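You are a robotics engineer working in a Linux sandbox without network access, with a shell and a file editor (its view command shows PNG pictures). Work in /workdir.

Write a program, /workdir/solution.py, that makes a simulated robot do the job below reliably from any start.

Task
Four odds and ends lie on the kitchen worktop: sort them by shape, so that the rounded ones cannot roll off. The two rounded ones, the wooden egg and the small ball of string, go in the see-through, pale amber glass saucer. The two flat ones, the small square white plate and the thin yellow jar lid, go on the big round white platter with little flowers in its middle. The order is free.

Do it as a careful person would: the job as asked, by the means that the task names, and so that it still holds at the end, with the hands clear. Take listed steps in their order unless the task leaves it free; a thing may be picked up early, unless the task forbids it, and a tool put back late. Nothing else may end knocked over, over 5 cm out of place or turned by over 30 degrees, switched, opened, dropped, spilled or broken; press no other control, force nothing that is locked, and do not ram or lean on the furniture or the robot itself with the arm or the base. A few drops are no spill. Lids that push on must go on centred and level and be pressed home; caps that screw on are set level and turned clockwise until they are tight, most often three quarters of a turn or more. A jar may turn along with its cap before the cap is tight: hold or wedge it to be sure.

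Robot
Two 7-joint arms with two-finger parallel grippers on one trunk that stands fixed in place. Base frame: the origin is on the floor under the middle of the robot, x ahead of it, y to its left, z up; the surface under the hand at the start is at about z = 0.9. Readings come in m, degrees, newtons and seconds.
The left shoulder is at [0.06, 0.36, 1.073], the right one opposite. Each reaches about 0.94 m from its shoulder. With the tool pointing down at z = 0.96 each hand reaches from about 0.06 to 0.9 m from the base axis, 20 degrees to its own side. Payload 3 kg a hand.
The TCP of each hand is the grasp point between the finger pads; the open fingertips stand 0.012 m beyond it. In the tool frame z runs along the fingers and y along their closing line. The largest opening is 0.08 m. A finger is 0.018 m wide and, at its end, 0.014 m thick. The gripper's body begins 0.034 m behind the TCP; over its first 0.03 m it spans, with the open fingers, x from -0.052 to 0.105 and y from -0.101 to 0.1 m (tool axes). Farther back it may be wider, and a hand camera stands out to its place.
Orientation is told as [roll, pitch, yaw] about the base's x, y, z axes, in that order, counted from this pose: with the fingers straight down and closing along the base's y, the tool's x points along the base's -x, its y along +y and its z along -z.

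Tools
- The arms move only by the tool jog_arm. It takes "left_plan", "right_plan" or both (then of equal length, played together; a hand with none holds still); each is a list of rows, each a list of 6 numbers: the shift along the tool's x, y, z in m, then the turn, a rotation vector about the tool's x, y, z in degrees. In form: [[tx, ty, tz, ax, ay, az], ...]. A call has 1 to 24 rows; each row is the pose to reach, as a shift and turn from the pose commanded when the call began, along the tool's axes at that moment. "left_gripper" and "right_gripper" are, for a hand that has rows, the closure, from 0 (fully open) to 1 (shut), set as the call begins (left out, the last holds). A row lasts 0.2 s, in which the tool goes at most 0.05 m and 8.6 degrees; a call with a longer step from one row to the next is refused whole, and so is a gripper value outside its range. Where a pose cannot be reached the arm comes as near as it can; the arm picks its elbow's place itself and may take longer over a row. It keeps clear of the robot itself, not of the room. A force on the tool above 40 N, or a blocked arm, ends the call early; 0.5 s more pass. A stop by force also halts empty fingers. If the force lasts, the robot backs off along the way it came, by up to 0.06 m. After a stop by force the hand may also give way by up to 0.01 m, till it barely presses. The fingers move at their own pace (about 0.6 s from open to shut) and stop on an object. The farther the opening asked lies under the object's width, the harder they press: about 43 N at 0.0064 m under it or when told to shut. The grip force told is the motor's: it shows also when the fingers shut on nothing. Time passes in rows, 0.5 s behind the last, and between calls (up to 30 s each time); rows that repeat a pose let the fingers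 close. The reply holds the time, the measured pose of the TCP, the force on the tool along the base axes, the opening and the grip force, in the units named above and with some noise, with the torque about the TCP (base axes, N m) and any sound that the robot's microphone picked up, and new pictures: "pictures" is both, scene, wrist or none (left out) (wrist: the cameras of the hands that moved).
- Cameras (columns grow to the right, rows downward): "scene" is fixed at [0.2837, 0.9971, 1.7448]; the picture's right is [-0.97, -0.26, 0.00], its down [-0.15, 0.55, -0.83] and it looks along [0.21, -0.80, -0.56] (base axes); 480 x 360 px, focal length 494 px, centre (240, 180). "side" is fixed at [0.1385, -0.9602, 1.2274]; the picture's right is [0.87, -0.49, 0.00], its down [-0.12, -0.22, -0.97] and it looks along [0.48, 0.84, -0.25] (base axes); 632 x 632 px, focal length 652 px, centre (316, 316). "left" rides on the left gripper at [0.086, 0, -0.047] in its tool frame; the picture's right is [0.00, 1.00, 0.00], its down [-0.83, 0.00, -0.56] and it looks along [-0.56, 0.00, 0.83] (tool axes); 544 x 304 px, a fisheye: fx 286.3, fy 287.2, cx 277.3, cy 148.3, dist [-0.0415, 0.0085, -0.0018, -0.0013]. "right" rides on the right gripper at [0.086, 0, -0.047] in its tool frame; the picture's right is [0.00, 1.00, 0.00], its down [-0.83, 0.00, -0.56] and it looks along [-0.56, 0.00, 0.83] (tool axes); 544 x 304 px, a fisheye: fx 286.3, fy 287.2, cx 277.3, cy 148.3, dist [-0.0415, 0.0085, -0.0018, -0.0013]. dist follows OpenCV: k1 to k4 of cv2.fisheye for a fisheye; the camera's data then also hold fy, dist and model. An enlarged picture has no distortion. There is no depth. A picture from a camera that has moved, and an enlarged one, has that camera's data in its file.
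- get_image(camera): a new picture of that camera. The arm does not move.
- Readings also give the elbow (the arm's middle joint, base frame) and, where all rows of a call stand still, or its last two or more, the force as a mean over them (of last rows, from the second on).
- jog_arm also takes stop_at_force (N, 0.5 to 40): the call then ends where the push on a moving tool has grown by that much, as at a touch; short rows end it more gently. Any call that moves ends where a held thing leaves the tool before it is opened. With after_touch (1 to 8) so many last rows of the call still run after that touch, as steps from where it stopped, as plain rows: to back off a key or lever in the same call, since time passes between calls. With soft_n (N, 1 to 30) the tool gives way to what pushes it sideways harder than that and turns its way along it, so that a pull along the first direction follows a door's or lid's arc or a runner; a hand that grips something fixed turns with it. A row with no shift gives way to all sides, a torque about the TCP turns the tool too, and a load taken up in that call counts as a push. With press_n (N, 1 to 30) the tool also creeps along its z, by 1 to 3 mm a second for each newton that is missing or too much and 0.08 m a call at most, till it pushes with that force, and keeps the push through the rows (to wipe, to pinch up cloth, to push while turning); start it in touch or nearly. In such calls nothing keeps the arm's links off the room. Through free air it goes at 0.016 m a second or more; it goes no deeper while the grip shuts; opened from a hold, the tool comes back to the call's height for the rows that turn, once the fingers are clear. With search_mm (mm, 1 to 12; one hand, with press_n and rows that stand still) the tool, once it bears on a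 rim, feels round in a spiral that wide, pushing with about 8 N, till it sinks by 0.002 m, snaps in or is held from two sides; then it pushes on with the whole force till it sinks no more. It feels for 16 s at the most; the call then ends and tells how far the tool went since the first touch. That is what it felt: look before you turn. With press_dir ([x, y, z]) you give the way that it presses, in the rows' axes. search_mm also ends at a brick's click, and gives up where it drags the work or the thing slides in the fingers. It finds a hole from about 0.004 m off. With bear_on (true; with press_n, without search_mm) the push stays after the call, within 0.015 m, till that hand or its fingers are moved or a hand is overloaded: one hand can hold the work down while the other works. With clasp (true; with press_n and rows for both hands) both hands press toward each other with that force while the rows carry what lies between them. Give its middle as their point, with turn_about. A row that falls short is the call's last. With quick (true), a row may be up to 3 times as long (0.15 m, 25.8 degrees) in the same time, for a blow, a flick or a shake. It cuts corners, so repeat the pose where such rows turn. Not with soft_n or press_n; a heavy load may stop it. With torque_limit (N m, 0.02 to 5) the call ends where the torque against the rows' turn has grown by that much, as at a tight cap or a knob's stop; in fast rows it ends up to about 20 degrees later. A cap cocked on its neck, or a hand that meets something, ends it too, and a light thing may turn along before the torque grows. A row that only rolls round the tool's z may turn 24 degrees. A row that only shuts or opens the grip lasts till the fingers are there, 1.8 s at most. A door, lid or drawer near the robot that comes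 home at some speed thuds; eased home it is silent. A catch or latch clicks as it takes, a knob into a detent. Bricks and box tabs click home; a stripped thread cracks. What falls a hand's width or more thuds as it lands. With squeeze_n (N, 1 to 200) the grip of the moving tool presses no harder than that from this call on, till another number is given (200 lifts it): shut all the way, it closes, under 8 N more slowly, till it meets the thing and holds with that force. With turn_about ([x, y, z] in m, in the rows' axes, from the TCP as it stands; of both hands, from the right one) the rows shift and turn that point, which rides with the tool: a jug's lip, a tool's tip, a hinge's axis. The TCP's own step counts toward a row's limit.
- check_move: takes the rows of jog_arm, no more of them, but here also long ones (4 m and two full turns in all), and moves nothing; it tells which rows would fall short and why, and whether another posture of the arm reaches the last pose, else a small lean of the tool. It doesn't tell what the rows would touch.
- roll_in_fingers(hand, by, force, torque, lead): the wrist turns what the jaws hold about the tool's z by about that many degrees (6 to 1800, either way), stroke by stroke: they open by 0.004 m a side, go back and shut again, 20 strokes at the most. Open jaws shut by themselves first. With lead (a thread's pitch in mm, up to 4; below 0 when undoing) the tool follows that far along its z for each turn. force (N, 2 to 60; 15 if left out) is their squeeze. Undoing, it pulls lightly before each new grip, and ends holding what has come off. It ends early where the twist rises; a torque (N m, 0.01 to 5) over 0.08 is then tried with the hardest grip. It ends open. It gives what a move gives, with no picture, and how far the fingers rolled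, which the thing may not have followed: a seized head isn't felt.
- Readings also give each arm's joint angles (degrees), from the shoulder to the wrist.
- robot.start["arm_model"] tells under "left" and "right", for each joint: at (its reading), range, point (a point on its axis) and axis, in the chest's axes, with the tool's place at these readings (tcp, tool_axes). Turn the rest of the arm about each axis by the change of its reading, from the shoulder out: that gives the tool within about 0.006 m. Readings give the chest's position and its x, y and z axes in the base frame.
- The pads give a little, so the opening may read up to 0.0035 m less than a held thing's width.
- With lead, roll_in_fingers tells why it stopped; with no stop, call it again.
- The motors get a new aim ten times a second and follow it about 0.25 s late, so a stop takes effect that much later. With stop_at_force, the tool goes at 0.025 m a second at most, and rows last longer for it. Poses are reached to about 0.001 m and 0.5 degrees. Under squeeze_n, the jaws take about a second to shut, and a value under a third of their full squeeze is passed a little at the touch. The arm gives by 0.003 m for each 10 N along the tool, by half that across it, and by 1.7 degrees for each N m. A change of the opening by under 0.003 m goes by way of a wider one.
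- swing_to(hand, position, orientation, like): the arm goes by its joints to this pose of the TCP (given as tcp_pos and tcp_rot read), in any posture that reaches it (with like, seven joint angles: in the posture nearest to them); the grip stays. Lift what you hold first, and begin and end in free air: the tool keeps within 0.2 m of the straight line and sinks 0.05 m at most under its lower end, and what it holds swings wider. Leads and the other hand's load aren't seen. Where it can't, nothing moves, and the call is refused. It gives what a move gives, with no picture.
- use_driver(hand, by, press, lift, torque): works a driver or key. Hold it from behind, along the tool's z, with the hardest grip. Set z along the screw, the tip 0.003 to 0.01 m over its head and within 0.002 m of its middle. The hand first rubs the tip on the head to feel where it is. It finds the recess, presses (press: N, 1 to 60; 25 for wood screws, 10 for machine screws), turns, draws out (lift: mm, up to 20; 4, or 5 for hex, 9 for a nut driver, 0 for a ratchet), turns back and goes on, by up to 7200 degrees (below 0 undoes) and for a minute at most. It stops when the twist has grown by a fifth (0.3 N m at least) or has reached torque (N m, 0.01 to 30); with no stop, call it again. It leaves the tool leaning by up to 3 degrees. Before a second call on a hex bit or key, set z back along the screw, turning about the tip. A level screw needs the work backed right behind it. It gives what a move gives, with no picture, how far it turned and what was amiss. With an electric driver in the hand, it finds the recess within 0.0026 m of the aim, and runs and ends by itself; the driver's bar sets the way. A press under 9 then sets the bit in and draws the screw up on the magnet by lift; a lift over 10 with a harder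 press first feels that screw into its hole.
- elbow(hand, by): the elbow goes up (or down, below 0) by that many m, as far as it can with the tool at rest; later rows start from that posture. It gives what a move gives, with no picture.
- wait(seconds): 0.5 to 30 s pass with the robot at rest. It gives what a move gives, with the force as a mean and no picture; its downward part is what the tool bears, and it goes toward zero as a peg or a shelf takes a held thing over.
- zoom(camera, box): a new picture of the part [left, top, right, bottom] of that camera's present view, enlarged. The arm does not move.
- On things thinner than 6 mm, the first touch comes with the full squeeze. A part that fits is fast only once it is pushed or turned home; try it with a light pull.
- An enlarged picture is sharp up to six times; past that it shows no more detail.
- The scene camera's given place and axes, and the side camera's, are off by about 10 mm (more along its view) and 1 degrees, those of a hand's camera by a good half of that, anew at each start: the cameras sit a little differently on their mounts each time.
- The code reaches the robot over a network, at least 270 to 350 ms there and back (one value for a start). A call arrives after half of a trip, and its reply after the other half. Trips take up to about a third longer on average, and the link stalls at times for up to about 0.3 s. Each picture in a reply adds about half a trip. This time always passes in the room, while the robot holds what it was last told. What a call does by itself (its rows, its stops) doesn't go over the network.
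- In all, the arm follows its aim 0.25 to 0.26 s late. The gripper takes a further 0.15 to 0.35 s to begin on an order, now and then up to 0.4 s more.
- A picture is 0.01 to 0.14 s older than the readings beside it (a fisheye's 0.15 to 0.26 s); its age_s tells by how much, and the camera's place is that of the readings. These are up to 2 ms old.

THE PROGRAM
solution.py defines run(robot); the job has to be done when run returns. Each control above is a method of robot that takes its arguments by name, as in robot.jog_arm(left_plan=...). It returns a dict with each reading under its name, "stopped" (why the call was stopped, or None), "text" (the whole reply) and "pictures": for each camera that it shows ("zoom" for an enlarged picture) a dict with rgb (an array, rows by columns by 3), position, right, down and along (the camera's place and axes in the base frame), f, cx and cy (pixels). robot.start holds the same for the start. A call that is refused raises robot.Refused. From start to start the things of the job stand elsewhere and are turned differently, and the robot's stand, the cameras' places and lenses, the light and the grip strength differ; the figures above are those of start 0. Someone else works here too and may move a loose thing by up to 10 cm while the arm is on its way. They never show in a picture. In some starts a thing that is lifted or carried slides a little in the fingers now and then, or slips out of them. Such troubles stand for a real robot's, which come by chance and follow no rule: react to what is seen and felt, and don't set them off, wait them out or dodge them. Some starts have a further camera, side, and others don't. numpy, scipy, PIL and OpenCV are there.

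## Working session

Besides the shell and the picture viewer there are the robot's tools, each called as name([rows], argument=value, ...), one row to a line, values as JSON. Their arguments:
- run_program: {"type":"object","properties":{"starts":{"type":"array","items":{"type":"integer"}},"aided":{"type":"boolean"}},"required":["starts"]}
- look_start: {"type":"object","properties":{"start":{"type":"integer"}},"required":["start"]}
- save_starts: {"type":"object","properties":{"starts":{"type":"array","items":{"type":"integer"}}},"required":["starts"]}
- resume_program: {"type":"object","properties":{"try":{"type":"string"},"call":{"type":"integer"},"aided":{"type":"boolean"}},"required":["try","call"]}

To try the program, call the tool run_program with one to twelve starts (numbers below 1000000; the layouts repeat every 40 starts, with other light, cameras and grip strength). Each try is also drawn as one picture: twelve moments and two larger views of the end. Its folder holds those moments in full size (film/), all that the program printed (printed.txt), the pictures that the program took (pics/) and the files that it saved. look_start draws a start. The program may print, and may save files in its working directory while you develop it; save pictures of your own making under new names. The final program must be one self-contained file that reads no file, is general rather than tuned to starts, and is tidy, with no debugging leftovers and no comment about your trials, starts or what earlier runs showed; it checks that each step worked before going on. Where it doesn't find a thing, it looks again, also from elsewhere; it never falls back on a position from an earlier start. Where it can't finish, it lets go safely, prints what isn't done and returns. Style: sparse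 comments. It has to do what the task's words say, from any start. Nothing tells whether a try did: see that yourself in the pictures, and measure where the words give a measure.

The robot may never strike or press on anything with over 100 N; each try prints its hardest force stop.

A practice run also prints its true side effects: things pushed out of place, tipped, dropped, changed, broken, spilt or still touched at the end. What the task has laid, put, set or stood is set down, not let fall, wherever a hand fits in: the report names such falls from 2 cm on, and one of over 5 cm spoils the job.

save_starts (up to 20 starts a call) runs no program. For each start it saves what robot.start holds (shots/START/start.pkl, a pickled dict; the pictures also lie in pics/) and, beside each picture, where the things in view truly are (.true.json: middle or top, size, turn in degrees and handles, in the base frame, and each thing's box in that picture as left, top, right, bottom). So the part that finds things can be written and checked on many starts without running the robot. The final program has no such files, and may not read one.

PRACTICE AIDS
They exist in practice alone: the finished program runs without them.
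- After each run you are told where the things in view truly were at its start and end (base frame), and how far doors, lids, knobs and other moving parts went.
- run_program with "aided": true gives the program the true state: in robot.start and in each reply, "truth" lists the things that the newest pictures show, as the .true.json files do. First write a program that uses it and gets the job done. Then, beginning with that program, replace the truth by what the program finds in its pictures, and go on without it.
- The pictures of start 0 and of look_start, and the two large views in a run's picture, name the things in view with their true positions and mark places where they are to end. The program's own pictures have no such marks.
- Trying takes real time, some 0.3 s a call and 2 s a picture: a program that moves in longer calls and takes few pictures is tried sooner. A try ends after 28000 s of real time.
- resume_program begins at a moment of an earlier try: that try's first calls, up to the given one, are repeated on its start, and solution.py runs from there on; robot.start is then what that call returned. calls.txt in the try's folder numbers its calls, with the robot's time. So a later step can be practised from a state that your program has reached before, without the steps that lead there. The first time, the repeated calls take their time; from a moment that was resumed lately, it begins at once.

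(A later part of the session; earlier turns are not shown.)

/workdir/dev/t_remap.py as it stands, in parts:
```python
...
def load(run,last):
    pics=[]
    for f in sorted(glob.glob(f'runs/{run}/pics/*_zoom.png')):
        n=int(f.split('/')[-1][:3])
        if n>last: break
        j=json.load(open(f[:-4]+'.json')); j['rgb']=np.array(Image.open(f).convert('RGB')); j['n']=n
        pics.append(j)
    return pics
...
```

```bash
cd /workdir && cat src/d_arm.py
```

```text
# ---------------------------------------------------------------------------------- the arms

def step_count(a, b, stride, twist):
    steps = max(np.linalg.norm((b - a)[:3]) / stride, np.linalg.norm((b - a)[3:]) / twist)
    return int(np.ceil(steps - 1e-6))


def between(way, stride, twist):
    """Evenly spaced poses along the waypoints, without the first."""
    poses = np.vstack([np.linspace(a, b, step_count(a, b, stride, twist) + 1)[1:]
                       for a, b in zip(way, way[1:])])
    return poses if len(poses) else np.array(way[-1:])


class Arm:
    """One arm; `pose` is what it was last told, `measured` where it really is."""
    pose = np.zeros(6)

    def __init__(self, robot, side):
        self.robot, self.side, self.reading = robot, side, robot.start
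        self.mirror = 1 if side == "right" else -1
        self.shoulder = np.add(robot.start["chest position"],
                               robot.start["arm_model"][side]["point"][0])
        self.home = posed(self.shoulder + [0.30, -0.03 * self.mirror, 0.10], 0)
        self.pose = self.measured
        self.mount = Mount()
        self.held = self.load = None

    @property
    def gap(self):
        return self.reading[f"{self.side}_finger_gap"]

    @property
    def parked(self):
        return np.allclose(self.pose, self.home)

    @property
    def measured(self):
        turn = Rotation.from_euler("xyz", self.reading[f"{self.side}_tcp_rot"], degrees=True)
        axis = np.cross(UP, turn.apply(UP))
        lean = Rotation.from_rotvec(axis / np.sinc(np.arcsin(np.linalg.norm(axis)) / np.pi))
        yaw = (lean.inv() * turn).as_rotvec(degrees=True)[2]
        yaw += 360 * round((self.pose[3] - yaw) / 360)
        return np.r_[self.reading[f"{self.side}_tcp_pos"], yaw, lean.as_rotvec(degrees=True)[:2]]

    def in_base_frame(self, points):
        return points @ rotation(self.measured).T + self.measured[:3]

    def limbs(self):
        """Points along the arm, from the shoulder to the gripper."""
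        joints = [self.shoulder, self.reading[f"{self.side}_elbow"], self.wrist(self.pose),
                  backed(self.pose, 0.24)[:3], backed(self.pose, 0.06)[:3]]
        return np.vstack([np.linspace(a, b, 10) for a, b in zip(joints, joints[1:])])

    def bearing(self, places):
        offset = places[..., :2] - self.shoulder[:2]
        return np.degrees(np.arctan2(offset[..., 1], offset[..., 0]))

    def wrist(self, poses):
        axis = rotation(poses)[..., 2]
        flange = poses[..., :3] - 0.207 * axis
        inward = self.shoulder - flange
        return flange + 0.088 * unit(inward - axis * (inward * axis).sum(-1, keepdims=True))

    def span(self, poses):
        """From shoulder to wrist."""
        return np.linalg.norm(self.wrist(poses) - self.shoulder, axis=-1)

    def leeway(self, poses):
        """Above 0 within the arm's span and twist and, far out, low enough for wall cabinets."""
        span, twist = self.span(poses), self.mirror * (poses[..., 3] - self.bearing(poses))
        top = backed(poses, 0.3)
        near, low = (0.69 - apart(top, (0, 0))) / 0.03, (WORKTOP_Z + HEADROOM - top[..., 2]) / 0.01
        return np.min([np.maximum(near, low), (span - 0.215) / 0.01, (FULL_SPAN - span) / 0.003,
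                       (154 - abs(twist - 46)) / 6], 0)

    def plan(self, poses):
        """The poses as rows of shifts and turns along the tool's present axes."""
        axes = rotation(self.pose)
        turns = Rotation.from_matrix(axes.T @ rotation(poses)).as_rotvec(degrees=True)
        for before, now in zip(turns, turns[1:]):
            if np.linalg.norm(now - before) > 180:
                now -= 360 * unit(now)
        return {f"{self.side}_plan": np.c_[(poses[:, :3] - self.pose[:3]) @ axes, turns].tolist()}

    def can_follow(self, way):
        try:
            reply = self.robot.check_move(**self.plan(between([self.pose, *way], 0.2, 40)))
        except self.robot.Refused:
            return False
        return "fall short" not in reply["text"]

    def jog(self, poses, **options):
        """Play the poses; tell whether a touch ended the call."""
        try:
            self.reading = self.robot.jog_arm(**self.plan(poses), **options)
        except self.robot.Refused as refusal:
            raise Setback(f"a move of the {self.side} arm was refused: {refusal}") from None
        stopped, line = self.reading["stopped"], between([self.pose, *poses], 0.0002, 1)
        self.pose = poses[-1]
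        if stopped:
            self.pose = line[np.linalg.norm(line[:, :3] - self.measured[:3], axis=1).argmin()]
        touched = bool(stopped) and "as much as was asked" in stopped
        error = self.measured - self.pose
        astray = np.linalg.norm(error[:3]) > 0.012 or abs(error[3:]).max() > 4
        if astray or (stopped and not touched):
            self.pose = self.measured
            raise Setback(f"the {self.side} arm did not get through: {stopped or 'it fell short'}")
        return touched

    def follow(self, way, stride=0.03):
        """Go through the waypoints, easing into each, in as few calls as will do."""
        batch, start = [], self.pose
        for end in between([start, *way], 22 * stride, 22 * 4.8):
            count = step_count(start, end, stride, 4.8) + 1
            share = np.linspace(0, 1, count + 1)[1:]
            if len(batch) + count > 24:
                self.jog(np.array(batch))
                batch = []
            batch += list(start + np.outer(share ** 2 * (3 - 2 * share), end - start))
            start = end
        self.jog(np.array(batch + batch[-1:])[:24])

    def nudge(self, shift):
        self.follow([shifted(self.pose, shift)], stride=0.012)

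    def settle(self, position, tolerance):
        """Work off the arm's own error, down to `tolerance` along the closing line."""
        for _ in range(4):
            error = position - self.measured[:3]
            across = error @ rotation(self.pose)[:, 1]
            if abs(across) < tolerance and np.linalg.norm(error) < 0.0035:
                return
            self.nudge(error)

    def feel(self, shift, creep=0.022):
        """Move by that much, the last `creep` of it very slowly; stop at a touch and tell of it."""
        end = shifted(self.pose, shift)
        slow = shifted(end, -unit(shift) * min(creep, np.linalg.norm(shift)))
        poses = np.vstack([between([self.pose, slow], 0.005, 1), between([slow, end], 0.002, 1)])
        return any(self.jog(poses[i:i + 24], stop_at_force=TOUCH) for i in range(0, len(poses), 24))

    def grip(self, gap, squeeze):
        closure = {f"{self.side}_gripper": float(np.clip(1 - gap / FULL_GAP, 0, 1))}
        for _ in range(3):
            before = self.gap
            self.jog(np.tile(self.pose, (3, 1)), squeeze_n=squeeze, **closure)
            gripping = gap == 0 and self.reading[f"{self.side}_grasp_force"] > 0.5 * squeeze
            if gripping or abs(self.gap - gap) < 0.002 or abs(self.gap - before) < 0.0003:
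                return

    def view(self, box=NORMAL_BOX):
        picture = self.robot.zoom(camera=self.side, box=box)["pictures"]["zoom"]
        parts = [np.transpose(grid(*zip(low, high))) * (1, side, 1)
                 for low, high in islice(zip(*hand_boxes(self.gap)), 3) for side in (-1, 1)]
        parts += [self.load] if self.held else []
        return View(picture, self.mount, map(self.in_base_frame, parts))
```

```bash
cd /workdir && cat src/e_job.py
```

```text
# ---------------------------------------------------------------------------------- planning

def tilted(holds, spot):
    """Hand poses, given from the foot of a level thing, for the thing as it lies at the spot."""
    axis = np.cross(UP, thing_axes(spot)[2])
    tilt = axis / np.sinc(np.arcsin(np.linalg.norm(axis)) / np.pi)
    positions = spot[:3] + Rotation.from_rotvec(tilt).apply(holds[..., :3])
    return np.concatenate([positions, holds[..., 3:] + np.degrees(np.roll(tilt, 1))], -1)


@dataclass
class Grasp:
    kind: Kind
    spot: np.ndarray
    hold: np.ndarray
    gap: float

    @property
    def pose(self):
        return tilted(self.hold, self.spot)

    @property
    def release_gap(self):
        return self.gap if self.kind in FLAT else self.gap - 0.008

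    def carried(self, rests, turns, lean_shares):
        """Hand poses and spots once the thing is turned by `turns` degrees and put at `rests`."""
        spin = np.exp(1j * np.radians(turns))
        aside, lean = complex(*self.hold[:2]) * spin, complex(*self.hold[4:]) * spin * lean_shares
        positions = rests[:, :3] + np.c_[aside.real, aside.imag, np.full(len(rests), self.hold[2])]
        return (np.c_[positions, self.hold[3] + turns, lean.real, lean.imag],
                np.c_[rests[:, :3], self.spot[3] + np.radians(turns), rests[:, 4:]])


def grasps(space, kind, spot, may_lean):
    """The ways to take a thing from above, best first; the square plate is pinched by its rim."""
    bearing, turn = space.arm.bearing(spot), np.degrees(spot[3])
    step = {PLATE: 90, LID: 15}.get(kind, 7.5)
    yaws = (turn or bearing) + np.arange(-450, 450, step)
    pitches = np.arange(-54, 55, 6) if may_lean else 0
    rolls = 0 if kind in FLAT else np.arange(-24, 25, 8)
    backs = {EGG: (-0.0045, 0.001, 0.008), BALL: (0.002, 0.008)}.get(kind, 0.0)
    yaw, pitch, roll, back, offset = grid(yaws[abs(yaws - bearing) < 210], pitches, rolls, backs,
                                          (0.0475, -0.0475) if kind is PLATE else 0.0)
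    costs = abs(yaw - bearing) / 70 + abs(pitch) / 12 + abs(roll) / 4 + 400 * back
    across = heading(np.radians(yaw + 90))
    if kind in FLAT:
        lean = np.radians(abs(pitch))
        height = kind.floor_height + 0.002 + FINGERTIP * np.cos(lean) + 0.0095 * np.sin(lean)
        gaps = np.full(len(yaw), 0.026 if kind is PLATE else FULL_GAP)
        costs += 5 * abs(across @ spot[4:]) * (kind is LID)
    else:
        askew = np.radians(yaw - turn) * (turn != 0)
        height = np.full(len(yaw), kind.height / 2)
        gaps = np.minimum(2 * extent(kind, askew + np.pi / 2) + 0.02, FULL_GAP)
        costs += 4 * abs(np.sin(2 * askew)) + 3 * np.sin(askew) ** 2
    holds = backed(posed(np.c_[offset[:, None] * across, height], yaw, pitch, roll), back[:, None])
    poses = tilted(holds, spot)
    if not may_lean:
        costs[space.arm.span(poses) > EASY_SPAN] = np.inf
    best = space.approachable(poses, costs, gaps, -0.002)
    return (Grasp(kind, spot, holds[i], gaps[i]) for i in best)


def upright_grasp(space, kind, spot):
    return next(grasps(space, kind, spot, may_lean=False), None)


def settings(space, grasp, rests, place_costs):
    """(hand pose, spot) for the ways to set a grasped thing down at the rests, best first."""
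    lean = np.linalg.norm(grasp.hold[4:])
    shares = 1 if grasp.kind in FLAT or not lean else (1, 0.6, 0.2)
    index, turns, shares = grid(np.arange(len(rests)), np.arange(-330, 331, 15), shares)
    poses, spots = grasp.carried(rests[index], turns, shares)
    twists = poses[:, 3] - space.arm.bearing(spots)
    costs = (place_costs(index, spots) + abs(turns) / 60 + abs(twists) / 120
             + (1 - shares) * lean / (3 if grasp.kind is BALL else 8))
    best = space.approachable(poses, costs, grasp.release_gap, 0.001)
    return ((poses[i], spots[i]) for i in best)


def dish_settings(room, space, grasp):
    """On the dish's flat floor, clear of its other thing, or out of that thing's way."""
    kind, dish, partner = grasp.kind, GOALS[grasp.kind], PARTNERS[grasp.kind]
    centre, shoulder = room.spots[dish], space.arm.shoulder

    def place_costs(_, spots):
        rim = reach(kind, spots, centre)
        costs = 300 * np.maximum(0, rim.max(1) - dish.floor_radius - 0.004)
        if room.holds(dish, partner):
            gap = gap_between(kind, spots, partner, room.spots[partner])
            costs += 400 * np.maximum(0, 0.012 - gap) + 15 * apart(spots, centre)
            costs[gap < 0] = np.inf
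        else:
            costs += 250 * np.maximum(-0.005, rim.min(1))
            for place in (shoulder, room.spots.get(partner, shoulder)):
                costs += np.maximum(0, unit((spots - centre)[:, :2]) @ unit(place[:2] - centre[:2]))
        return np.where(rim.max(1) < dish.radius - 0.012, costs, np.inf)

    radii, angles = grid(np.linspace(0.2, 1.0, 9) * dish.floor_radius, ALL_ROUND[::3])
    places = centre[:2] + radii[:, None] * heading(angles)
    return settings(space, grasp, room.rests(kind, places), place_costs)


def free_settings(room, space, grasp, users):
    """On bare worktop near the thing, well inside its edges and within the users' reach."""
    size = extent(grasp.kind, ALL_ROUND).max()
    places, inside = room.worktop(bare=True)
    rests = room.rests(grasp.kind, places)
    footprints = cKDTree(space.points[:, :2], balanced_tree=False)
    around = footprints.query(places, distance_upper_bound=0.2)[0]
    usable = (rests[:, 2] == room.level) & (inside > size + 0.02) & (around > size + 0.012)
    for arm in users:
        usable &= abs(apart(places, arm.shoulder) - 0.555) < 0.205
    costs = (100 * np.maximum(0, size + 0.045 - around) + 100 * np.maximum(0, size + 0.05 - inside)
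             + 6 * apart(places, grasp.spot))
    best = np.flatnonzero(usable)[np.argsort(costs[usable])]
    best = best[np.sort(thinned(rests[best, :3], 0.02))][:40]
    return settings(space, grasp, rests[best], lambda index, _: costs[best][index])


# ----------------------------------------------------------------------------------- the job

class Job:
    def __init__(self, robot):
        self.arms = [Arm(robot, side) for side in HANDS]
        self.room = Room()
        self.setbacks = Counter()
        self.tracked, self.current, self.confirmed = set(), set(), set()
        self.scouted = np.zeros((0, 2))

    # Moving

    def space(self, arm, *ignored, ample=WORKING_ROOM):
        return Space(arm, self.room, self.room.obstacles(arm.held, *ignored), ample)

    def travel(self, space, goal, onward=()):
        """Go to the goal if there is a clear way; tell whether there was."""
        way = space.route(goal, onward)
        if way:
            space.arm.follow(way, stride=0.016 if space.arm.held else 0.03)
        return bool(way)

    def park(self, arm):
        spaces = (self.space(arm, ample=ample) for ample in (LOOKING_ROOM, WORKING_ROOM))
        if not arm.parked and not any(self.travel(space, arm.home) for space in spaces):
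            raise Setback(f"the {arm.side} arm has no clear way back")

    def make_room(self, arm):
        for other in self.arms:
            if other is not arm:
                self.park(other)

    # Looking

    def scan(self, arm, base):
        """Take a stereo pair from here and from `base` further along the closing line."""
        first = arm.view()
        arm.follow([shifted(arm.pose, base * rotation(arm.pose)[:, 1])])
        views = [first, arm.view()]
        limbs = np.vstack([other.limbs() for other in self.arms if other is not arm])
        self.room.add(arm.mount.stereo(views), limbs)
        return views

    def scan_from(self, space, pose, base):
        arm, side = space.arm, base / 2 * rotation(pose)[:, 1]
        ends = np.array([shifted(pose, -side), shifted(pose, side)])
        if arm.leeway(ends).min() > -1 and space.clearance(ends, arm.gap).min() > 0.5 * space.ample:
            self.make_room(arm)
            if self.travel(space, ends[0], ends[1:]):
                return self.scan(arm, base)
        return []

    def overview(self, arm, radius, bearing, yaw, pitch):
        """Scan from high up; angles count toward the other arm."""
        place = arm.shoulder[:2] + radius * heading(np.radians(bearing * arm.mirror))
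        pose = posed(np.r_[place, self.room.level + 0.28], yaw * arm.mirror, pitch)
        return self.scan_from(self.space(arm, ample=LOOKING_ROOM), pose, 0.07)

    def survey(self):
        """Map the worktop from above and note where each thing seems to be."""
        for arm in self.arms:
            self.scan(arm, -0.06 * arm.mirror)
        for arm in self.arms:
            self.overview(arm, 0.41, 38, 38, 10)
            self.overview(arm, 0.41, 4, 4, -5)
        self.guess()
        for arm in sorted(self.arms, key=lambda a: apart(a.shoulder, self.middle())):
            missing = any(kind not in self.room.spots for kind in (*DISHES, *GOALS))
            if missing and self.overview(arm, 0.33, 0, -60, 0):
                self.guess()

    def guess(self):
        for kind in (*DISHES, *GOALS):
            if kind not in self.room.spots:
                for value, spot in self.sightings(kind, self.room.views(), self.reachable())[:1]:
                    if value > kind.sure:
                        self.room.note(kind, spot)

    def middle(self):
        return np.mean([spot[:2] for spot in self.room.spots.values()] or [(0.6, 0.0)], 0)

    def reachable(self):
        places = self.room.worktop()[0]
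        return places[np.min([apart(places, arm.shoulder) for arm in self.arms], 0) < 0.95]

    def look(self, target, size, angle, rise=0.0):
        """A close stereo pair of a place `rise` above the worktop, from `angle` degrees aside."""
        swing, back, height, pitch = grid((0, 20, -20, 40, -40, 65, -65),
                                          (-0.03, 0, 0.04, 0.08, 0.12, 0.17, 0.23),
                                          (0.12, 0.15, 0.2), (0, 12, 24))
        slant = np.degrees(np.arctan2(back + 0.086, height - rise + 0.047))
        behind_fingers = np.maximum(0, slant - pitch - 40)
        costs = (abs(swing - angle) / 20 + (abs(slant - max(18, 220 * size)) + behind_fingers) / 6
                 + pitch / 12 + 25 * abs(height - rise - min(0.11 + 0.6 * size, 0.2)))
        arms = sorted(self.arms, key=lambda a: apart(target, a.shoulder) + 0.1 * a.parked)
        for arm in arms:
            yaw, space = arm.bearing(target) + swing, self.space(arm, ample=LOOKING_ROOM)
            places = target[:2] - back[:, None] * heading(np.radians(yaw))
            poses = posed(np.c_[places, self.room.level + height], yaw, pitch)
            for i in islice(space.ranked(poses, costs, arm.gap, 0.045), 8):
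                views = self.scan_from(space, poses[i], 0.05)
                if views:
                    return views
        return []

    def scout(self, kind):
        """Look closely at tall clutter beside a thing's way; from afar, smooth parts are lost."""
        way = np.linspace(self.room.spots[kind], self.room.spots[GOALS[kind]], 20)[:, :2]
        for angle in (0, 40, -40):
            points = self.room.clutter()
            places = points[points[:, 2] > self.room.level + TALL, :2]
            distances = cKDTree(way).query(places)[0]
            distances[cKDTree(self.scouted).query(places)[0] < 0.1] = np.inf
            if distances.min(initial=np.inf) < 0.19:
                self.scouted = np.r_[self.scouted, [places[distances.argmin()]]]
                self.look(self.scouted[-1], 0.12, angle, rise=0.08)

    def sightings(self, kind, views, places):
        """(likeness, spot) pairs, best first; none where the other rounded thing is tracked."""
        tracked = {thing: self.room.spots[thing] for thing in self.tracked}
        taken = tracked.get(PARTNERS[kind] if kind in ROUNDED else None, (np.inf, np.inf))
        rests = self.room.rests(kind, places[apart(places, taken) > 0.03])
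        still_standing = kind is BALL and not self.setbacks[kind]
        spots = np.vstack([rests + (0, 0, 0, turn, 0, 0) for turn in kind.turns
                           if not (turn and still_standing)])
        found = detect(kind, spots, views, 12 if kind in ROUNDED else 6, tracked.get(kind))
        return [(value, spot) for value, spot in found if apart(spot, taken) > 0.03]

    def recognise(self, kind, views, near, radius, allowance=0.0):
        """The thing's spot in the views, on the worktop and within the radius, or None."""
        places = disc(near, radius, 0.003)
        off_worktop = cKDTree(np.vstack([self.reachable(), near[:2]])).query(places)[0] > 0.01
        found = self.sightings(kind, views, places[~off_worktop])
        return next((spot for value, spot in found if value > kind.sure - allowance), None)

    def track(self, kind, spot):
        """Note where a thing surely is; what lay in a dish has gone along with it."""
        shift = (spot - self.room.spots.get(kind, spot)) * [1, 1, 0, 0, 0, 0]
        if np.linalg.norm(shift) > 0.008:
            for thing in GOALS:
                if GOALS[thing] is kind and self.room.holds(kind, thing):
                    self.room.note(thing, self.room.spots[thing] + shift)
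        self.room.note(kind, spot)
        self.tracked.add(kind)

    def find(self, kind):
        """Look where a thing most likely is, until a close look bears out a sure sighting."""
        known, places = self.room.spots.get(kind), self.reachable()
        if known is None:
            middle, clues = self.middle(), self.sightings(kind, self.room.views(), places)
        else:
            middle, clues = known, [(0.85, known)]
        clues += [(kind.sure - 0.2, place) for place in places[thinned(places, 0.13)]]
        visited = np.zeros((0, 2))

        def promise(clue):
            value, place = clue
            visits = (apart(visited, place) < (0.04 if value > kind.sure else 0.1)).sum()
            return value - 0.25 * (apart(place, middle) + visits)

        for attempt in range(14):
            value, target = max(clues, key=promise)
            angle = (0, 40, -40)[(attempt + self.setbacks[kind]) % 3]
            views = self.look(target, kind.radius, angle)
            spot = self.recognise(kind, views, target, 0.13)
            if spot is not None and value > kind.sure and apart(spot, target) < 0.05:
                self.track(kind, spot)
                return views
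            places, visited = self.reachable(), np.r_[visited, [target[:2]]]
            clues += self.sightings(kind, views, places[apart(places, target) < 0.35])[:3]
        raise Setback(f"the {kind.name} is nowhere to be seen")

    def inspect(self, dish):
        """Look at a dish and confirm which of its things lie in it."""
        things = [kind for kind in GOALS if GOALS[kind] is dish]
        self.confirmed -= set(things)
        views = self.find(dish)
        for kind in things:
            if self.room.holds(dish, kind):
                spot = self.recognise(kind, views, self.room.spots[dish], dish.radius + 0.03)
                if spot is not None and apart(spot, self.room.spots[kind]) < 0.05:
                    self.track(kind, spot)
                    self.confirm(kind)
        self.current.add(dish)

    def confirm(self, kind):
        """A thing is in its place if it lies within its dish's rim, and not on its partner."""
        dish, partner, spots = GOALS[kind], PARTNERS[kind], self.room.spots
        overlap = 0.004 if kind in FLAT else 0.012
        stacked = (partner in self.confirmed
                   and gap_between(kind, spots[kind], partner, spots[partner]) < -overlap)
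        if self.room.holds(dish, kind) and not stacked:
            self.confirmed.add(kind)

    # Choosing

    def destinations(self, space, grasp, helper):
        if not helper:
            return dish_settings(self.room, space, grasp)
        theirs = self.space(helper, grasp.kind)
        options = islice(free_settings(self.room, space, grasp, (space.arm, helper)), 200)
        return ((pose, spot) for pose, spot in options if upright_grasp(theirs, grasp.kind, spot))

    def plans(self, kind):
        """(arm, grasp, helper); with a helper, the arm only brings the thing within its reach."""
        spot, dish = self.room.spots[kind], self.room.spots[GOALS[kind]]
        near, far = sorted(self.arms, key=lambda a: apart(dish, a.shoulder))
        direct = sorted(self.arms, key=lambda a: apart([spot, dish], a.shoulder).max())
        for may_lean in (False, True) if kind in FLAT else (True,):
            for arm, helper in [(arm, None) for arm in direct] + [(far, near)]:
                if helper and upright_grasp(self.space(helper, kind), kind, spot):
                    continue
                space = self.space(arm, kind)
                for grasp in islice(grasps(space, kind, spot, may_lean), 10):
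                    if next(self.destinations(space, grasp, helper), None):
                        yield arm, grasp, helper

    # Handling

    def check_hold(self, arm):
        low, high = {PLATE: (0.0015, 0.014), LID: (0.068, 0.0795)}.get(arm.held, (0.030, 0.064))
        if not low < arm.gap < high:
            raise Setback(f"the {arm.held.name} is not in the fingers")

    def pick(self, arm, grasp):
        """From above the thing: look once more, go down round it, grip and lift."""
        kind, axes = grasp.kind, rotation(grasp.pose)
        spot = self.recognise(kind, [arm.view()], grasp.spot, 0.06)
        if spot is None or apart(spot, grasp.spot) > 0.009:
            raise Setback(f"the {kind.name} is no longer where it was")
        across = axes[:, 1] * [1, 1, 0]
        grasp.spot = shifted(grasp.spot, across * (across @ (spot - grasp.spot)[:3]))
        self.current.clear()
        if not (self.straddle if kind in FLAT else self.descend)(arm, grasp):
            self.room.blocked_poses.append(grasp.pose)
            arm.follow([backed(grasp.pose, APPROACH)], stride=0.01)
            raise Setback(f"the hand met something on its way down to the {kind.name}")
        arm.grip(0, kind.squeeze)
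        arm.held, arm.load = kind, (surface(kind, grasp.spot) - grasp.pose[:3]) @ axes
        self.check_hold(arm)
        rise = max(self.room.level + CARRY - grasp.spot[2], 0.034)
        arm.nudge(rise * axes[:, 2] / axes[2, 2])
        self.check_hold(arm)

    @staticmethod
    def descend(arm, grasp):
        """Feel down along the fingers; tell whether they got round the thing."""
        arm.settle(backed(grasp.pose, APPROACH)[:3], 0.002)
        arm.feel(grasp.pose[:3] - arm.measured[:3], creep=0.008)
        return (grasp.pose - arm.measured)[:3] @ rotation(grasp.pose)[:, 2] < 0.006

    @staticmethod
    def straddle(arm, grasp):
        """Feel down to what a flat thing lies on; a finger that lands on the thing moves aside."""
        goal, across, up = grasp.pose[:3], rotation(grasp.pose)[:, 1], thing_axes(grasp.spot)[2]
        for aside in (0.0, 0.0013, -0.0013, 0.0026, -0.0026, 0.004, -0.004):
            arm.settle(goal + aside * across + 0.016 * up, 0.0006 if grasp.kind is LID else 0.002)
            arm.feel(up * ((goal - arm.measured[:3]) @ up - 0.007))
            if (arm.measured[:3] - goal) @ up < 0.0045:
                arm.nudge(0.001 * up)
                return True
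            arm.nudge(0.005 * up)
        return False

    def hover(self, space, options):
        """Carry the thing over the first of the settings that has a clear way."""
        for pose, spot in islice(options, 12):
            above = shifted(pose, UP * (self.room.level + CARRY - spot[2]))
            if self.travel(space, above, [pose]):
                self.check_hold(space.arm)
                return pose, spot
        raise Setback(f"there is no clear way to set the {space.arm.held.name} down")

    def dish_stayed(self, arm, dish):
        """Look at the dish past the held thing; if it has been moved, note that."""
        before = self.room.spots[dish]
        spot = self.recognise(dish, [arm.view(WIDE_BOX)], before, 0.12, allowance=0.1)
        if spot is None:
            self.tracked.discard(dish)
            raise Setback(f"the {dish.name} is no longer where it was")
        if apart(spot, before) < 0.02:
            return True
        self.track(dish, spot)
        return False

    def set_down(self, arm, grasp, pose, spot):
        arm.settle(np.r_[pose[:2], arm.measured[2]], 0.002)
        arm.feel(UP * (pose[2] - 0.01 - arm.measured[2]))
        self.check_hold(arm)
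        if arm.measured[2] > pose[2] + 0.02:
            self.room.blocked_poses.append(pose)
            raise Setback(f"something is in the way under the {grasp.kind.name}")
        self.track(grasp.kind, spot)
        self.release(arm, grasp.kind, grasp.release_gap)

    @staticmethod
    def release(arm, kind, gap):
        arm.held = arm.load = None
        arm.grip(gap, kind.squeeze)
        arm.follow([backed(arm.pose, APPROACH)], stride=0.01)

    def let_go(self, arm, grasp):
        """After a setback: set down what is still held, and get the open hand clear."""
        if arm.held:
            arm.grip(0, grasp.kind.squeeze)
        if arm.held and arm.gap > 0.0015:
            try:
                arm.nudge(UP * max(0.0, grasp.pose[2] + CARRY - arm.pose[2]))
                space = self.space(arm)
                options = free_settings(self.room, space, grasp, [arm])
                self.set_down(arm, grasp, *self.hover(space, options))
                return
            except Setback:
                if arm.held and arm.gap > 0.0015:
                    arm.feel(UP * (grasp.pose[2] - 0.01 - arm.measured[2]))
        if arm.held:
            below = arm.in_base_frame(arm.load.mean(0))
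            self.room.note(arm.held, self.room.rests(arm.held, below[None, :2])[0])
        arm.held = arm.load = None
        if arm.pose[2] < grasp.pose[2] + APPROACH / 2:
            self.release(arm, grasp.kind, grasp.gap)

    def transfer(self, kind):
        """Take a thing to its dish or, if no arm can do that alone, to where the other arm can.

        A flat thing that has slipped onto the platter is laid anew if the other still needs room.
        """
        dish = GOALS[kind]
        self.find(kind)
        if kind in ROUNDED or PARTNERS[kind] in self.confirmed:
            self.confirm(kind)
        if kind in self.confirmed:
            return
        self.scout(kind)
        for arm, grasp, helper in islice(self.plans(kind), 10):
            self.make_room(arm)
            if abs(arm.gap - grasp.gap) > 0.002:
                arm.grip(grasp.gap, kind.squeeze)
            if self.travel(self.space(arm), backed(grasp.pose, APPROACH), [grasp.pose]):
                break
        else:
            raise Setback(f"there is no way to take the {kind.name}")
        try:
            self.pick(arm, grasp)
            for _ in range(3):
                space = self.space(arm)
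                pose, spot = self.hover(space, self.destinations(space, grasp, helper))
                if helper or self.dish_stayed(arm, dish):
                    break
            self.set_down(arm, grasp, pose, spot)
        except Setback:
            self.tracked.discard(kind)
            self.let_go(arm, grasp)
            raise
        if not helper:
            self.inspect(dish)
            if kind not in self.confirmed:
                raise Setback(f"the {kind.name} is not seen in its place")

    def attempt(self, step, *arguments):
        try:
            step(*arguments)
        except Setback as trouble:
            print(f"Setback: {trouble}.")
            return False
        return True

    def next_up(self):
        """The thing to move or the dish to look at next; after two setbacks others go first."""
        left = [kind for kind, dish in GOALS.items() if kind not in self.confirmed
                and self.setbacks[kind] < 6 and self.setbacks[dish] < 3]
        if left:
            kind = min(left, key=lambda thing: self.setbacks[thing] // 2)
            return kind if GOALS[kind] in self.tracked else GOALS[kind]
        return next((d for d in DISHES if d not in self.current and self.setbacks[d] < 3), None)

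    def work(self):
        self.attempt(self.survey)
        for kind in islice(iter(self.next_up, None), 40):
            if not self.attempt(self.inspect if kind in DISHES else self.transfer, kind):
                self.setbacks[kind] += 1
        for arm in self.arms:
            self.attempt(self.park, arm)


def run(robot):
    job = Job(robot)
    job.work()
    for kind, dish in GOALS.items():
        if kind in job.confirmed:
            print(f"Done: the {kind.name} lies in its place, the {dish.name}.")
        else:
            print(f"NOT done: the {kind.name} is not seen in its place, the {dish.name}.")
```

View /workdir/runs/034_start279/film.png

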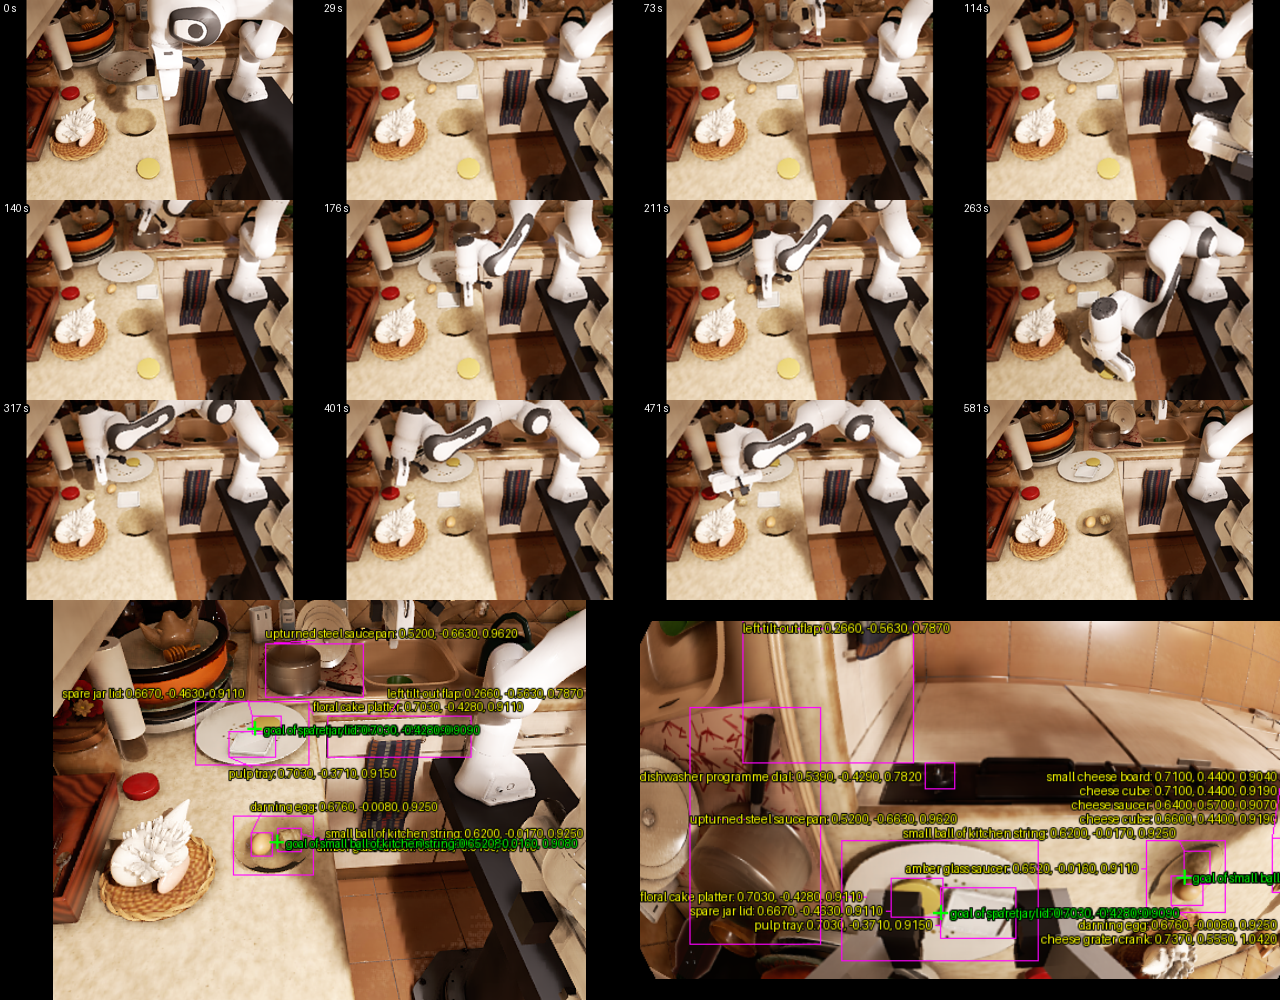

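```bash
cd /workdir && ls runs/034_start279 runs/034_start279/film && cut -c1-170 runs/034_start279/calls.txt | grep -n -i -E "stop|left the" | head -30; head -5 runs/034_start279/calls.txt | cut -c1-300
```

```text
runs/034_start279:
calls.txt
film
film.png
pics
printed.txt
solution.py

runs/034_start279/film:
00_0s.png
01_29s.png
02_73s.png
03_114s.png
04_140s.png
05_176s.png
06_211s.png
07_263s.png
08_317s.png
09_401s.png
10_471s.png
11_581s.png
1 0.2 s zoom
2 2.0 s jog_arm
3 2.3 s zoom
4 4.2 s zoom
5 6.0 s jog_arm
```

```bash
cd /workdir && cat dev/debug.py; cat dev/t_slip.py; cat dev/inject.py; ls runs | wc -l; ls runs/034_start279/pics | grep png | tr '\n' ' '; ls shots/0/pics; python3 -c "
import json
d=json.load(open('shots/0/pics/000_right.true.json'))
print([x for x in (d if isinstance(d,list) else d['things']) if 'egg' in str(x) or 'ball' in str(x)])"
```

```text
# ---- development wrapper
import pickle as _pk, time as _time, traceback as _tb
_LOG=[]; _TXT=[]; _STATES=[]
def _say(*a):
    _TXT.append(' '.join(str(x) for x in a))
_r=lambda a,n=3:np.round(np.asarray(a,float),n).tolist()
_JOB=[None]; _SPY=[None]
def _truth(kind):
    N={EGG:'darning egg',BALL:'small ball of kitchen string',LID:'spare jar lid',PLATE:'pulp tray',SAUCER:'amber glass saucer',PLATTER:'floral cake platter'}
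    return _TRUE.get(N[kind])
_TRUE={}
class _Spy:
    def __init__(s,robot): s._r=robot; s.start=robot.start; s.Refused=robot.Refused; s.n=0; s.t=0; s._see(robot.start)
    def _see(s,r):
        for t in r.get('truth',[]) or []: _TRUE[t['name']]=t
    def __getattr__(s,name):
        f=getattr(s._r,name)
        def g(**k):
            s.n+=1
            try: r=f(**k)
            except s.Refused as e: _say('REFUSED',name,str(e)[:200]); raise
            s._see(r); s.t=r.get('t',s.t)
            if name=='check_move' and 'short' in r['text']: _say('  check:',r['text'][:170])
            if name=='jog_arm':
                h='left' if 'left_plan' in k else 'right'
                o={a[-7:]:round(b,2) for a,b in k.items() if 'plan' not in a and a!='squeeze_n'}
                extra=[l for l in r['text'].split('\n') if not l.startswith(('left_','right_','chest','t:','left joints','right joints','stopped in','stops so far'))]
                st=(r['stopped'] or '')
                if 'as much as was asked' in st: st=st[11:17]+' TOUCH'
                _say(f"   #{s.n} t{s.t} {h[0]} n{len(k[h+'_plan'])}",r[h+'_tcp_pos'],r[h+'_tcp_rot'],'gap',r[h+'_finger_gap'],r[h+'_grasp_force'],'F',r[h+'_contact_force'],o or '',st[:200])
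                if extra: _say('  EXTRA',s.n,extra)
            return r
        return g
_view0=Arm.view
def _view(self,box=NORMAL_BOX):
    v=_view0(self,box); v.id=len(_LOG)
    _LOG.append(dict(png=cv2.imencode('.png',v.rgb)[1],f=v.f,middle=v.middle,axes=v.given_axes,origin=v.given_origin,open=np.packbits(v.open),hand=self.side,call=self.robot.n,truth=dict(_TRUE),shift=self.mount.shift,turn=self.mount.turn))
    return v
Arm.view=_view
_DET=[]
_detect0=detect
def detect(kind,feet,views,count,known):
    t=_time.process_time(); found=_detect0(kind,feet,views,count,known); T=_truth(kind)
    uniq=[]
    for v,s in found:
        if all(apart(s,u)>0.01 for _,u in uniq): uniq.append((v,s))
    _DET.append(dict(kind=kind.name,views=[v.id for v in views],centre=feet.mean(0),radius=apart(feet,feet.mean(0)).max(),found=uniq,truth=T,known=known,level=_JOB[0].room.level,spots={k.name:s for k,s in _JOB[0].room.spots.items()},mounts=[(v.mount.shift,v.mount.turn) for v in views]))
    e='' if T is None or not uniq else f"err {_r((uniq[0][1][:2]-T['centre'][:2])*1000,0)}"
    _say(f"  detect {kind.name.split()[-1]}{'' if known is None else '*'} v{[v.id for v in views]}",' | '.join(f"{v:.2f} {_r(s[:2])}" for v,s in uniq[:2]),'tint',_r(tint(kind,uniq[0][1],views)[1:],2) if uniq else '',e,f'{_time.process_time()-t:.1f}s')
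    return found
def _state(tag):
    j=_JOB[0]
    _STATES.append(dict(tag=tag,call=_SPY[0].n,raised=np.float32(j.room.raised),level=j.room.level,history=[(k.name,s) for k,s in j.room.history],poses=[a.pose for a in j.arms],gaps=[a.gap for a in j.arms]))
def _wrap(cls,name,fmt):
    f=getattr(cls,name)
    def g(self,*a,**k):
        _say(name,f'@{_SPY[0].n} t{_SPY[0].t}',fmt(self,*a,**k))
        try: return f(self,*a,**k)
        except Setback as e:
            if not getattr(e,'said',0):
                _say('SETBACK',e); e.said=1
                if len(_STATES)<8: _state(str(e))
            raise
    setattr(cls,name,g)
_wrap(Job,'transfer',lambda s,k:k.name+f' level {s.room.level:.4f} '+' '.join(f"{a.side[0]}{_r(a.mount.shift*1000,1)}" for a in s.arms))
_wrap(Job,'inspect',lambda s,k:k.name)
_wrap(Job,'pick',lambda s,a,g:f"{a.side} {g.kind.name} {_r(g.pose[:3])} {_r(g.pose[3:],0)} gap {g.gap:.3f} clear {_r(s.space(a,g.kind).clearance(g.pose[None],g.gap)[0])}")
_wrap(Job,'set_down',lambda s,a,g,p,sp:f"{_r(p[:3])} {_r(p[3:],0)} spot {_r(sp)} clear {_r(s.space(a).clearance(p[None],g.release_gap)[0])}")
_look0=Job.look
def _look(self,target,size,angle,rise=0.0):
    v=_look0(self,target,size,angle,rise)
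    if rise or not v: _say('  scout' if rise else '  nolook',_r(target[:2]),[x.id for x in v],[_r(a.pose,2) for a in self.arms if not a.parked])
    return v
Job.look=_look
_wrap(Job,'let_go',lambda s,*a:'')
_init0=Job.__init__
def _init(self,robot): _init0(self,robot); _JOB[0]=self
Job.__init__=_init
_run0=run
def run(robot):
    spy=_SPY[0]=_Spy(robot); t=_time.process_time()
    try: _run0(spy)
    except Exception: _say(_tb.format_exc()); print(_tb.format_exc()[-700:])
    j=_JOB[0]
    _say('END cpu',round(_time.process_time()-t),'views',len(_LOG),'calls',spy.n,'t',spy.t)
    open('trace.txt','w').write('\n'.join(_TXT)+'\n')
    _pk.dump(dict(views=_LOG,det=_DET,states=_STATES,raised=np.float32(j.room.raised),clutter=np.float32(j.room.clutter()),level=j.room.level,mounts={a.side:(a.mount.shift,a.mount.turn) for a in j.arms}),open('log.pkl','wb'))
import glob,re,sys,ast
for f in sorted(sum((glob.glob(f'runs/{p}_*/trace.txt') for p in sys.argv[1:]),[])):
    L=open(f).read().split('\n'); out=[]
    for i,l in enumerate(L):
        if l.startswith('pick'):
            kind=re.search(r'(plate|lid|egg|ball)',l).group(1); gaps=[]; res='-'; z0=None; t0=None
            pz=float(re.search(r'\[[^\]]*, ([\d.]+)\]',l).group(1))
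            for j in range(i+1,len(L)):
                m=L[j]
                g=re.match(r'   #\d+ t([\d.]+) \w n(\d+) (\[.*?\]) (\[.*?\]) gap ([\d.-]+) ([\d.-]+)',m)
                if m.startswith('set_down'): sz=float(re.search(r'\[[^\]]*, ([\d.]+)\]',m).group(1))
                if g:
                    z=ast.literal_eval(g.group(3))[2]
                    if "'gripper': 1.0" in m and z0 is None: z0=z; t0=float(g.group(1)); F=g.group(6)
                    if z0: gaps.append(float(g.group(5))*1000)
                    if z0 and ('left the tool' in m or gaps[-1]<1): res=f'SLIP(z{(z-z0)*1000:.0f})'; break
                    if z0 and 'TOUCH' in m: res=f'dz{((z-sz)-(z0-pz))*1000:+.1f}'; gaps.pop(); break
                if m.startswith(('inspect','transfer')): break
            if z0:
                gg=[x for x in gaps if x>1] or [0]
                out.append(f"{kind} {res} g{gg[0]:.1f}"+(f">{gg[-1]:.1f}" if abs(gg[-1]-gg[0])>0.5 else ''))
    print(f[5:-10],'F',F,' | '.join(out))

# ---- dev only: drop the plate once over the platter, to practise the recovery
_hover0=Job.hover; _DROPPED=[]
def _hover(self,space,options):
    pose,spot=_hover0(self,space,options)
    arm=space.arm
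    if arm.held is PLATE and not _DROPPED:
        _DROPPED.append(1)
        rng=np.random.default_rng(int(abs(arm.robot.start['left_tcp_pos'][0])*1e4))
        c=self.room.spots[PLATTER]; toward=unit(arm.shoulder[:2]-c[:2])
        aim=c[:2]+rng.choice([0,0.03,0.055])*toward+rng.normal(0,0.006,2)
        _say('INJECT',_r(aim-c[:2]))
        arm.follow([shifted(arm.pose,np.r_[aim-spot[:2],0])],stride=0.016)
        arm.grip(0.03,28)
        arm.follow([shifted(arm.pose,np.r_[0,0,0.005])])
        self.check_hold(arm)
    return pose,spot
Job.hover=_hover
145
000_left.png 000_right.png 000_scene.png 000_side.png 001_zoom.png 003_zoom.png 004_zoom.png 007_zoom.png 013_zoom.png 015_zoom.png 019_zoom.png 021_zoom.png 027_zoom.png 030_zoom.png 034_zoom.png 036_zoom.png 040_zoom.png 043_zoom.png 050_zoom.png 052_zoom.png 059_zoom.png 061_zoom.png 065_zoom.png 067_zoom.png 071_zoom.png 073_zoom.png 076_zoom.png 079_zoom.png 082_zoom.png 085_zoom.png 090_zoom.png 102_zoom.png 104_zoom.png 108_zoom.png 110_zoom.png 113_zoom.png 126_zoom.png 128_zoom.png 132_zoom.png 134_zoom.png 142_zoom.png 153_zoom.png 159_zoom.png 161_zoom.png 165_zoom.png 167_zoom.png 170_zoom.png 172_zoom.png 177_zoom.png 187_zoom.png 189_zoom.png 193_zoom.png 200_zoom.png 207_zoom.png 209_zoom.png 212_zoom.png 215_zoom.png 218_zoom.png 220_zoom.png 223_zoom.png 225_zoom.png 228_zoom.png 231_zoom.png 235_zoom.png 245_zoom.png 247_zoom.png 250_zoom.png 252_zoom.png 257_zoom.png 264_zoom.png 271_zoom.png 273_zoom.png 276_zoom.png 278_zoom.png 282_zoom.png 291_zoom.png 301_zoom.png 303_zoom.png 306_zoom.png 308_zoom.png 000_left.json
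000_left.png
000_left.true.json
000_right.json
000_right.png
000_right.true.json
000_scene.json
000_scene.png
000_scene.true.json
000_side.json
000_side.png
000_side.true.json
[{'name': 'darning egg', 'centre': [0.78, -0.189, 0.92], 'size': [0.042, 0.06, 0.04], 'yaw': 176.0, 'tilt': 0, 'foot_top_z': [0.9, 0.94], 'box': [375, 193, 409, 219]}, {'name': 'small ball of kitchen string', 'centre': [0.911, -0.317, 0.921], 'size': [0.04, 0.04, 0.042], 'yaw': -14.0, 'tilt': 0, 'foot_top_z': [0.9, 0.942], 'box': [300, 242, 323, 267]}]
```

```bash
cd /workdir && grep -l "left the tool\|not in the fingers" runs/*/printed.txt | wc -l; for f in runs/0{2,3}*/printed.txt; do if grep -q "left the tool\|not in the fingers" $f; then echo "$(dirname $f | cut -d/ -f2): $(grep -c 'left the tool\|not in the fingers' $f) $(ls $(dirname $f) | grep -c log.pkl)"; fi; done | tr '\n' ';'
```

```text
46
021_start36: 1 1;023_start87: 1 1;023_start94: 1 1;023_start98: 1 1;024_start103: 1 1;026_start110: 2 1;026_start113: 2 1;026_start116: 1 1;026_start118: 1 1;028_start131: 2 1;029_start201: 1 0;029_start202: 1 0;029_start206: 1 0;030_start210: 2 0;030_start212: 2 0;030_start216: 2 0;030_start217: 2 0;031_start220: 2 0;031_start221: 1 0;031_start222: 1 0;031_start223: 1 0;031_start224: 1 0;032_start224: 2 1;032_start230: 1 1;032_start234: 2 1;033_start144: 1 1;033_start161: 1 1;033_start165: 1 1;033_start167: 2 1;034_start270: 1 0;034_start276: 1 0;034_start279: 4 0;
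```

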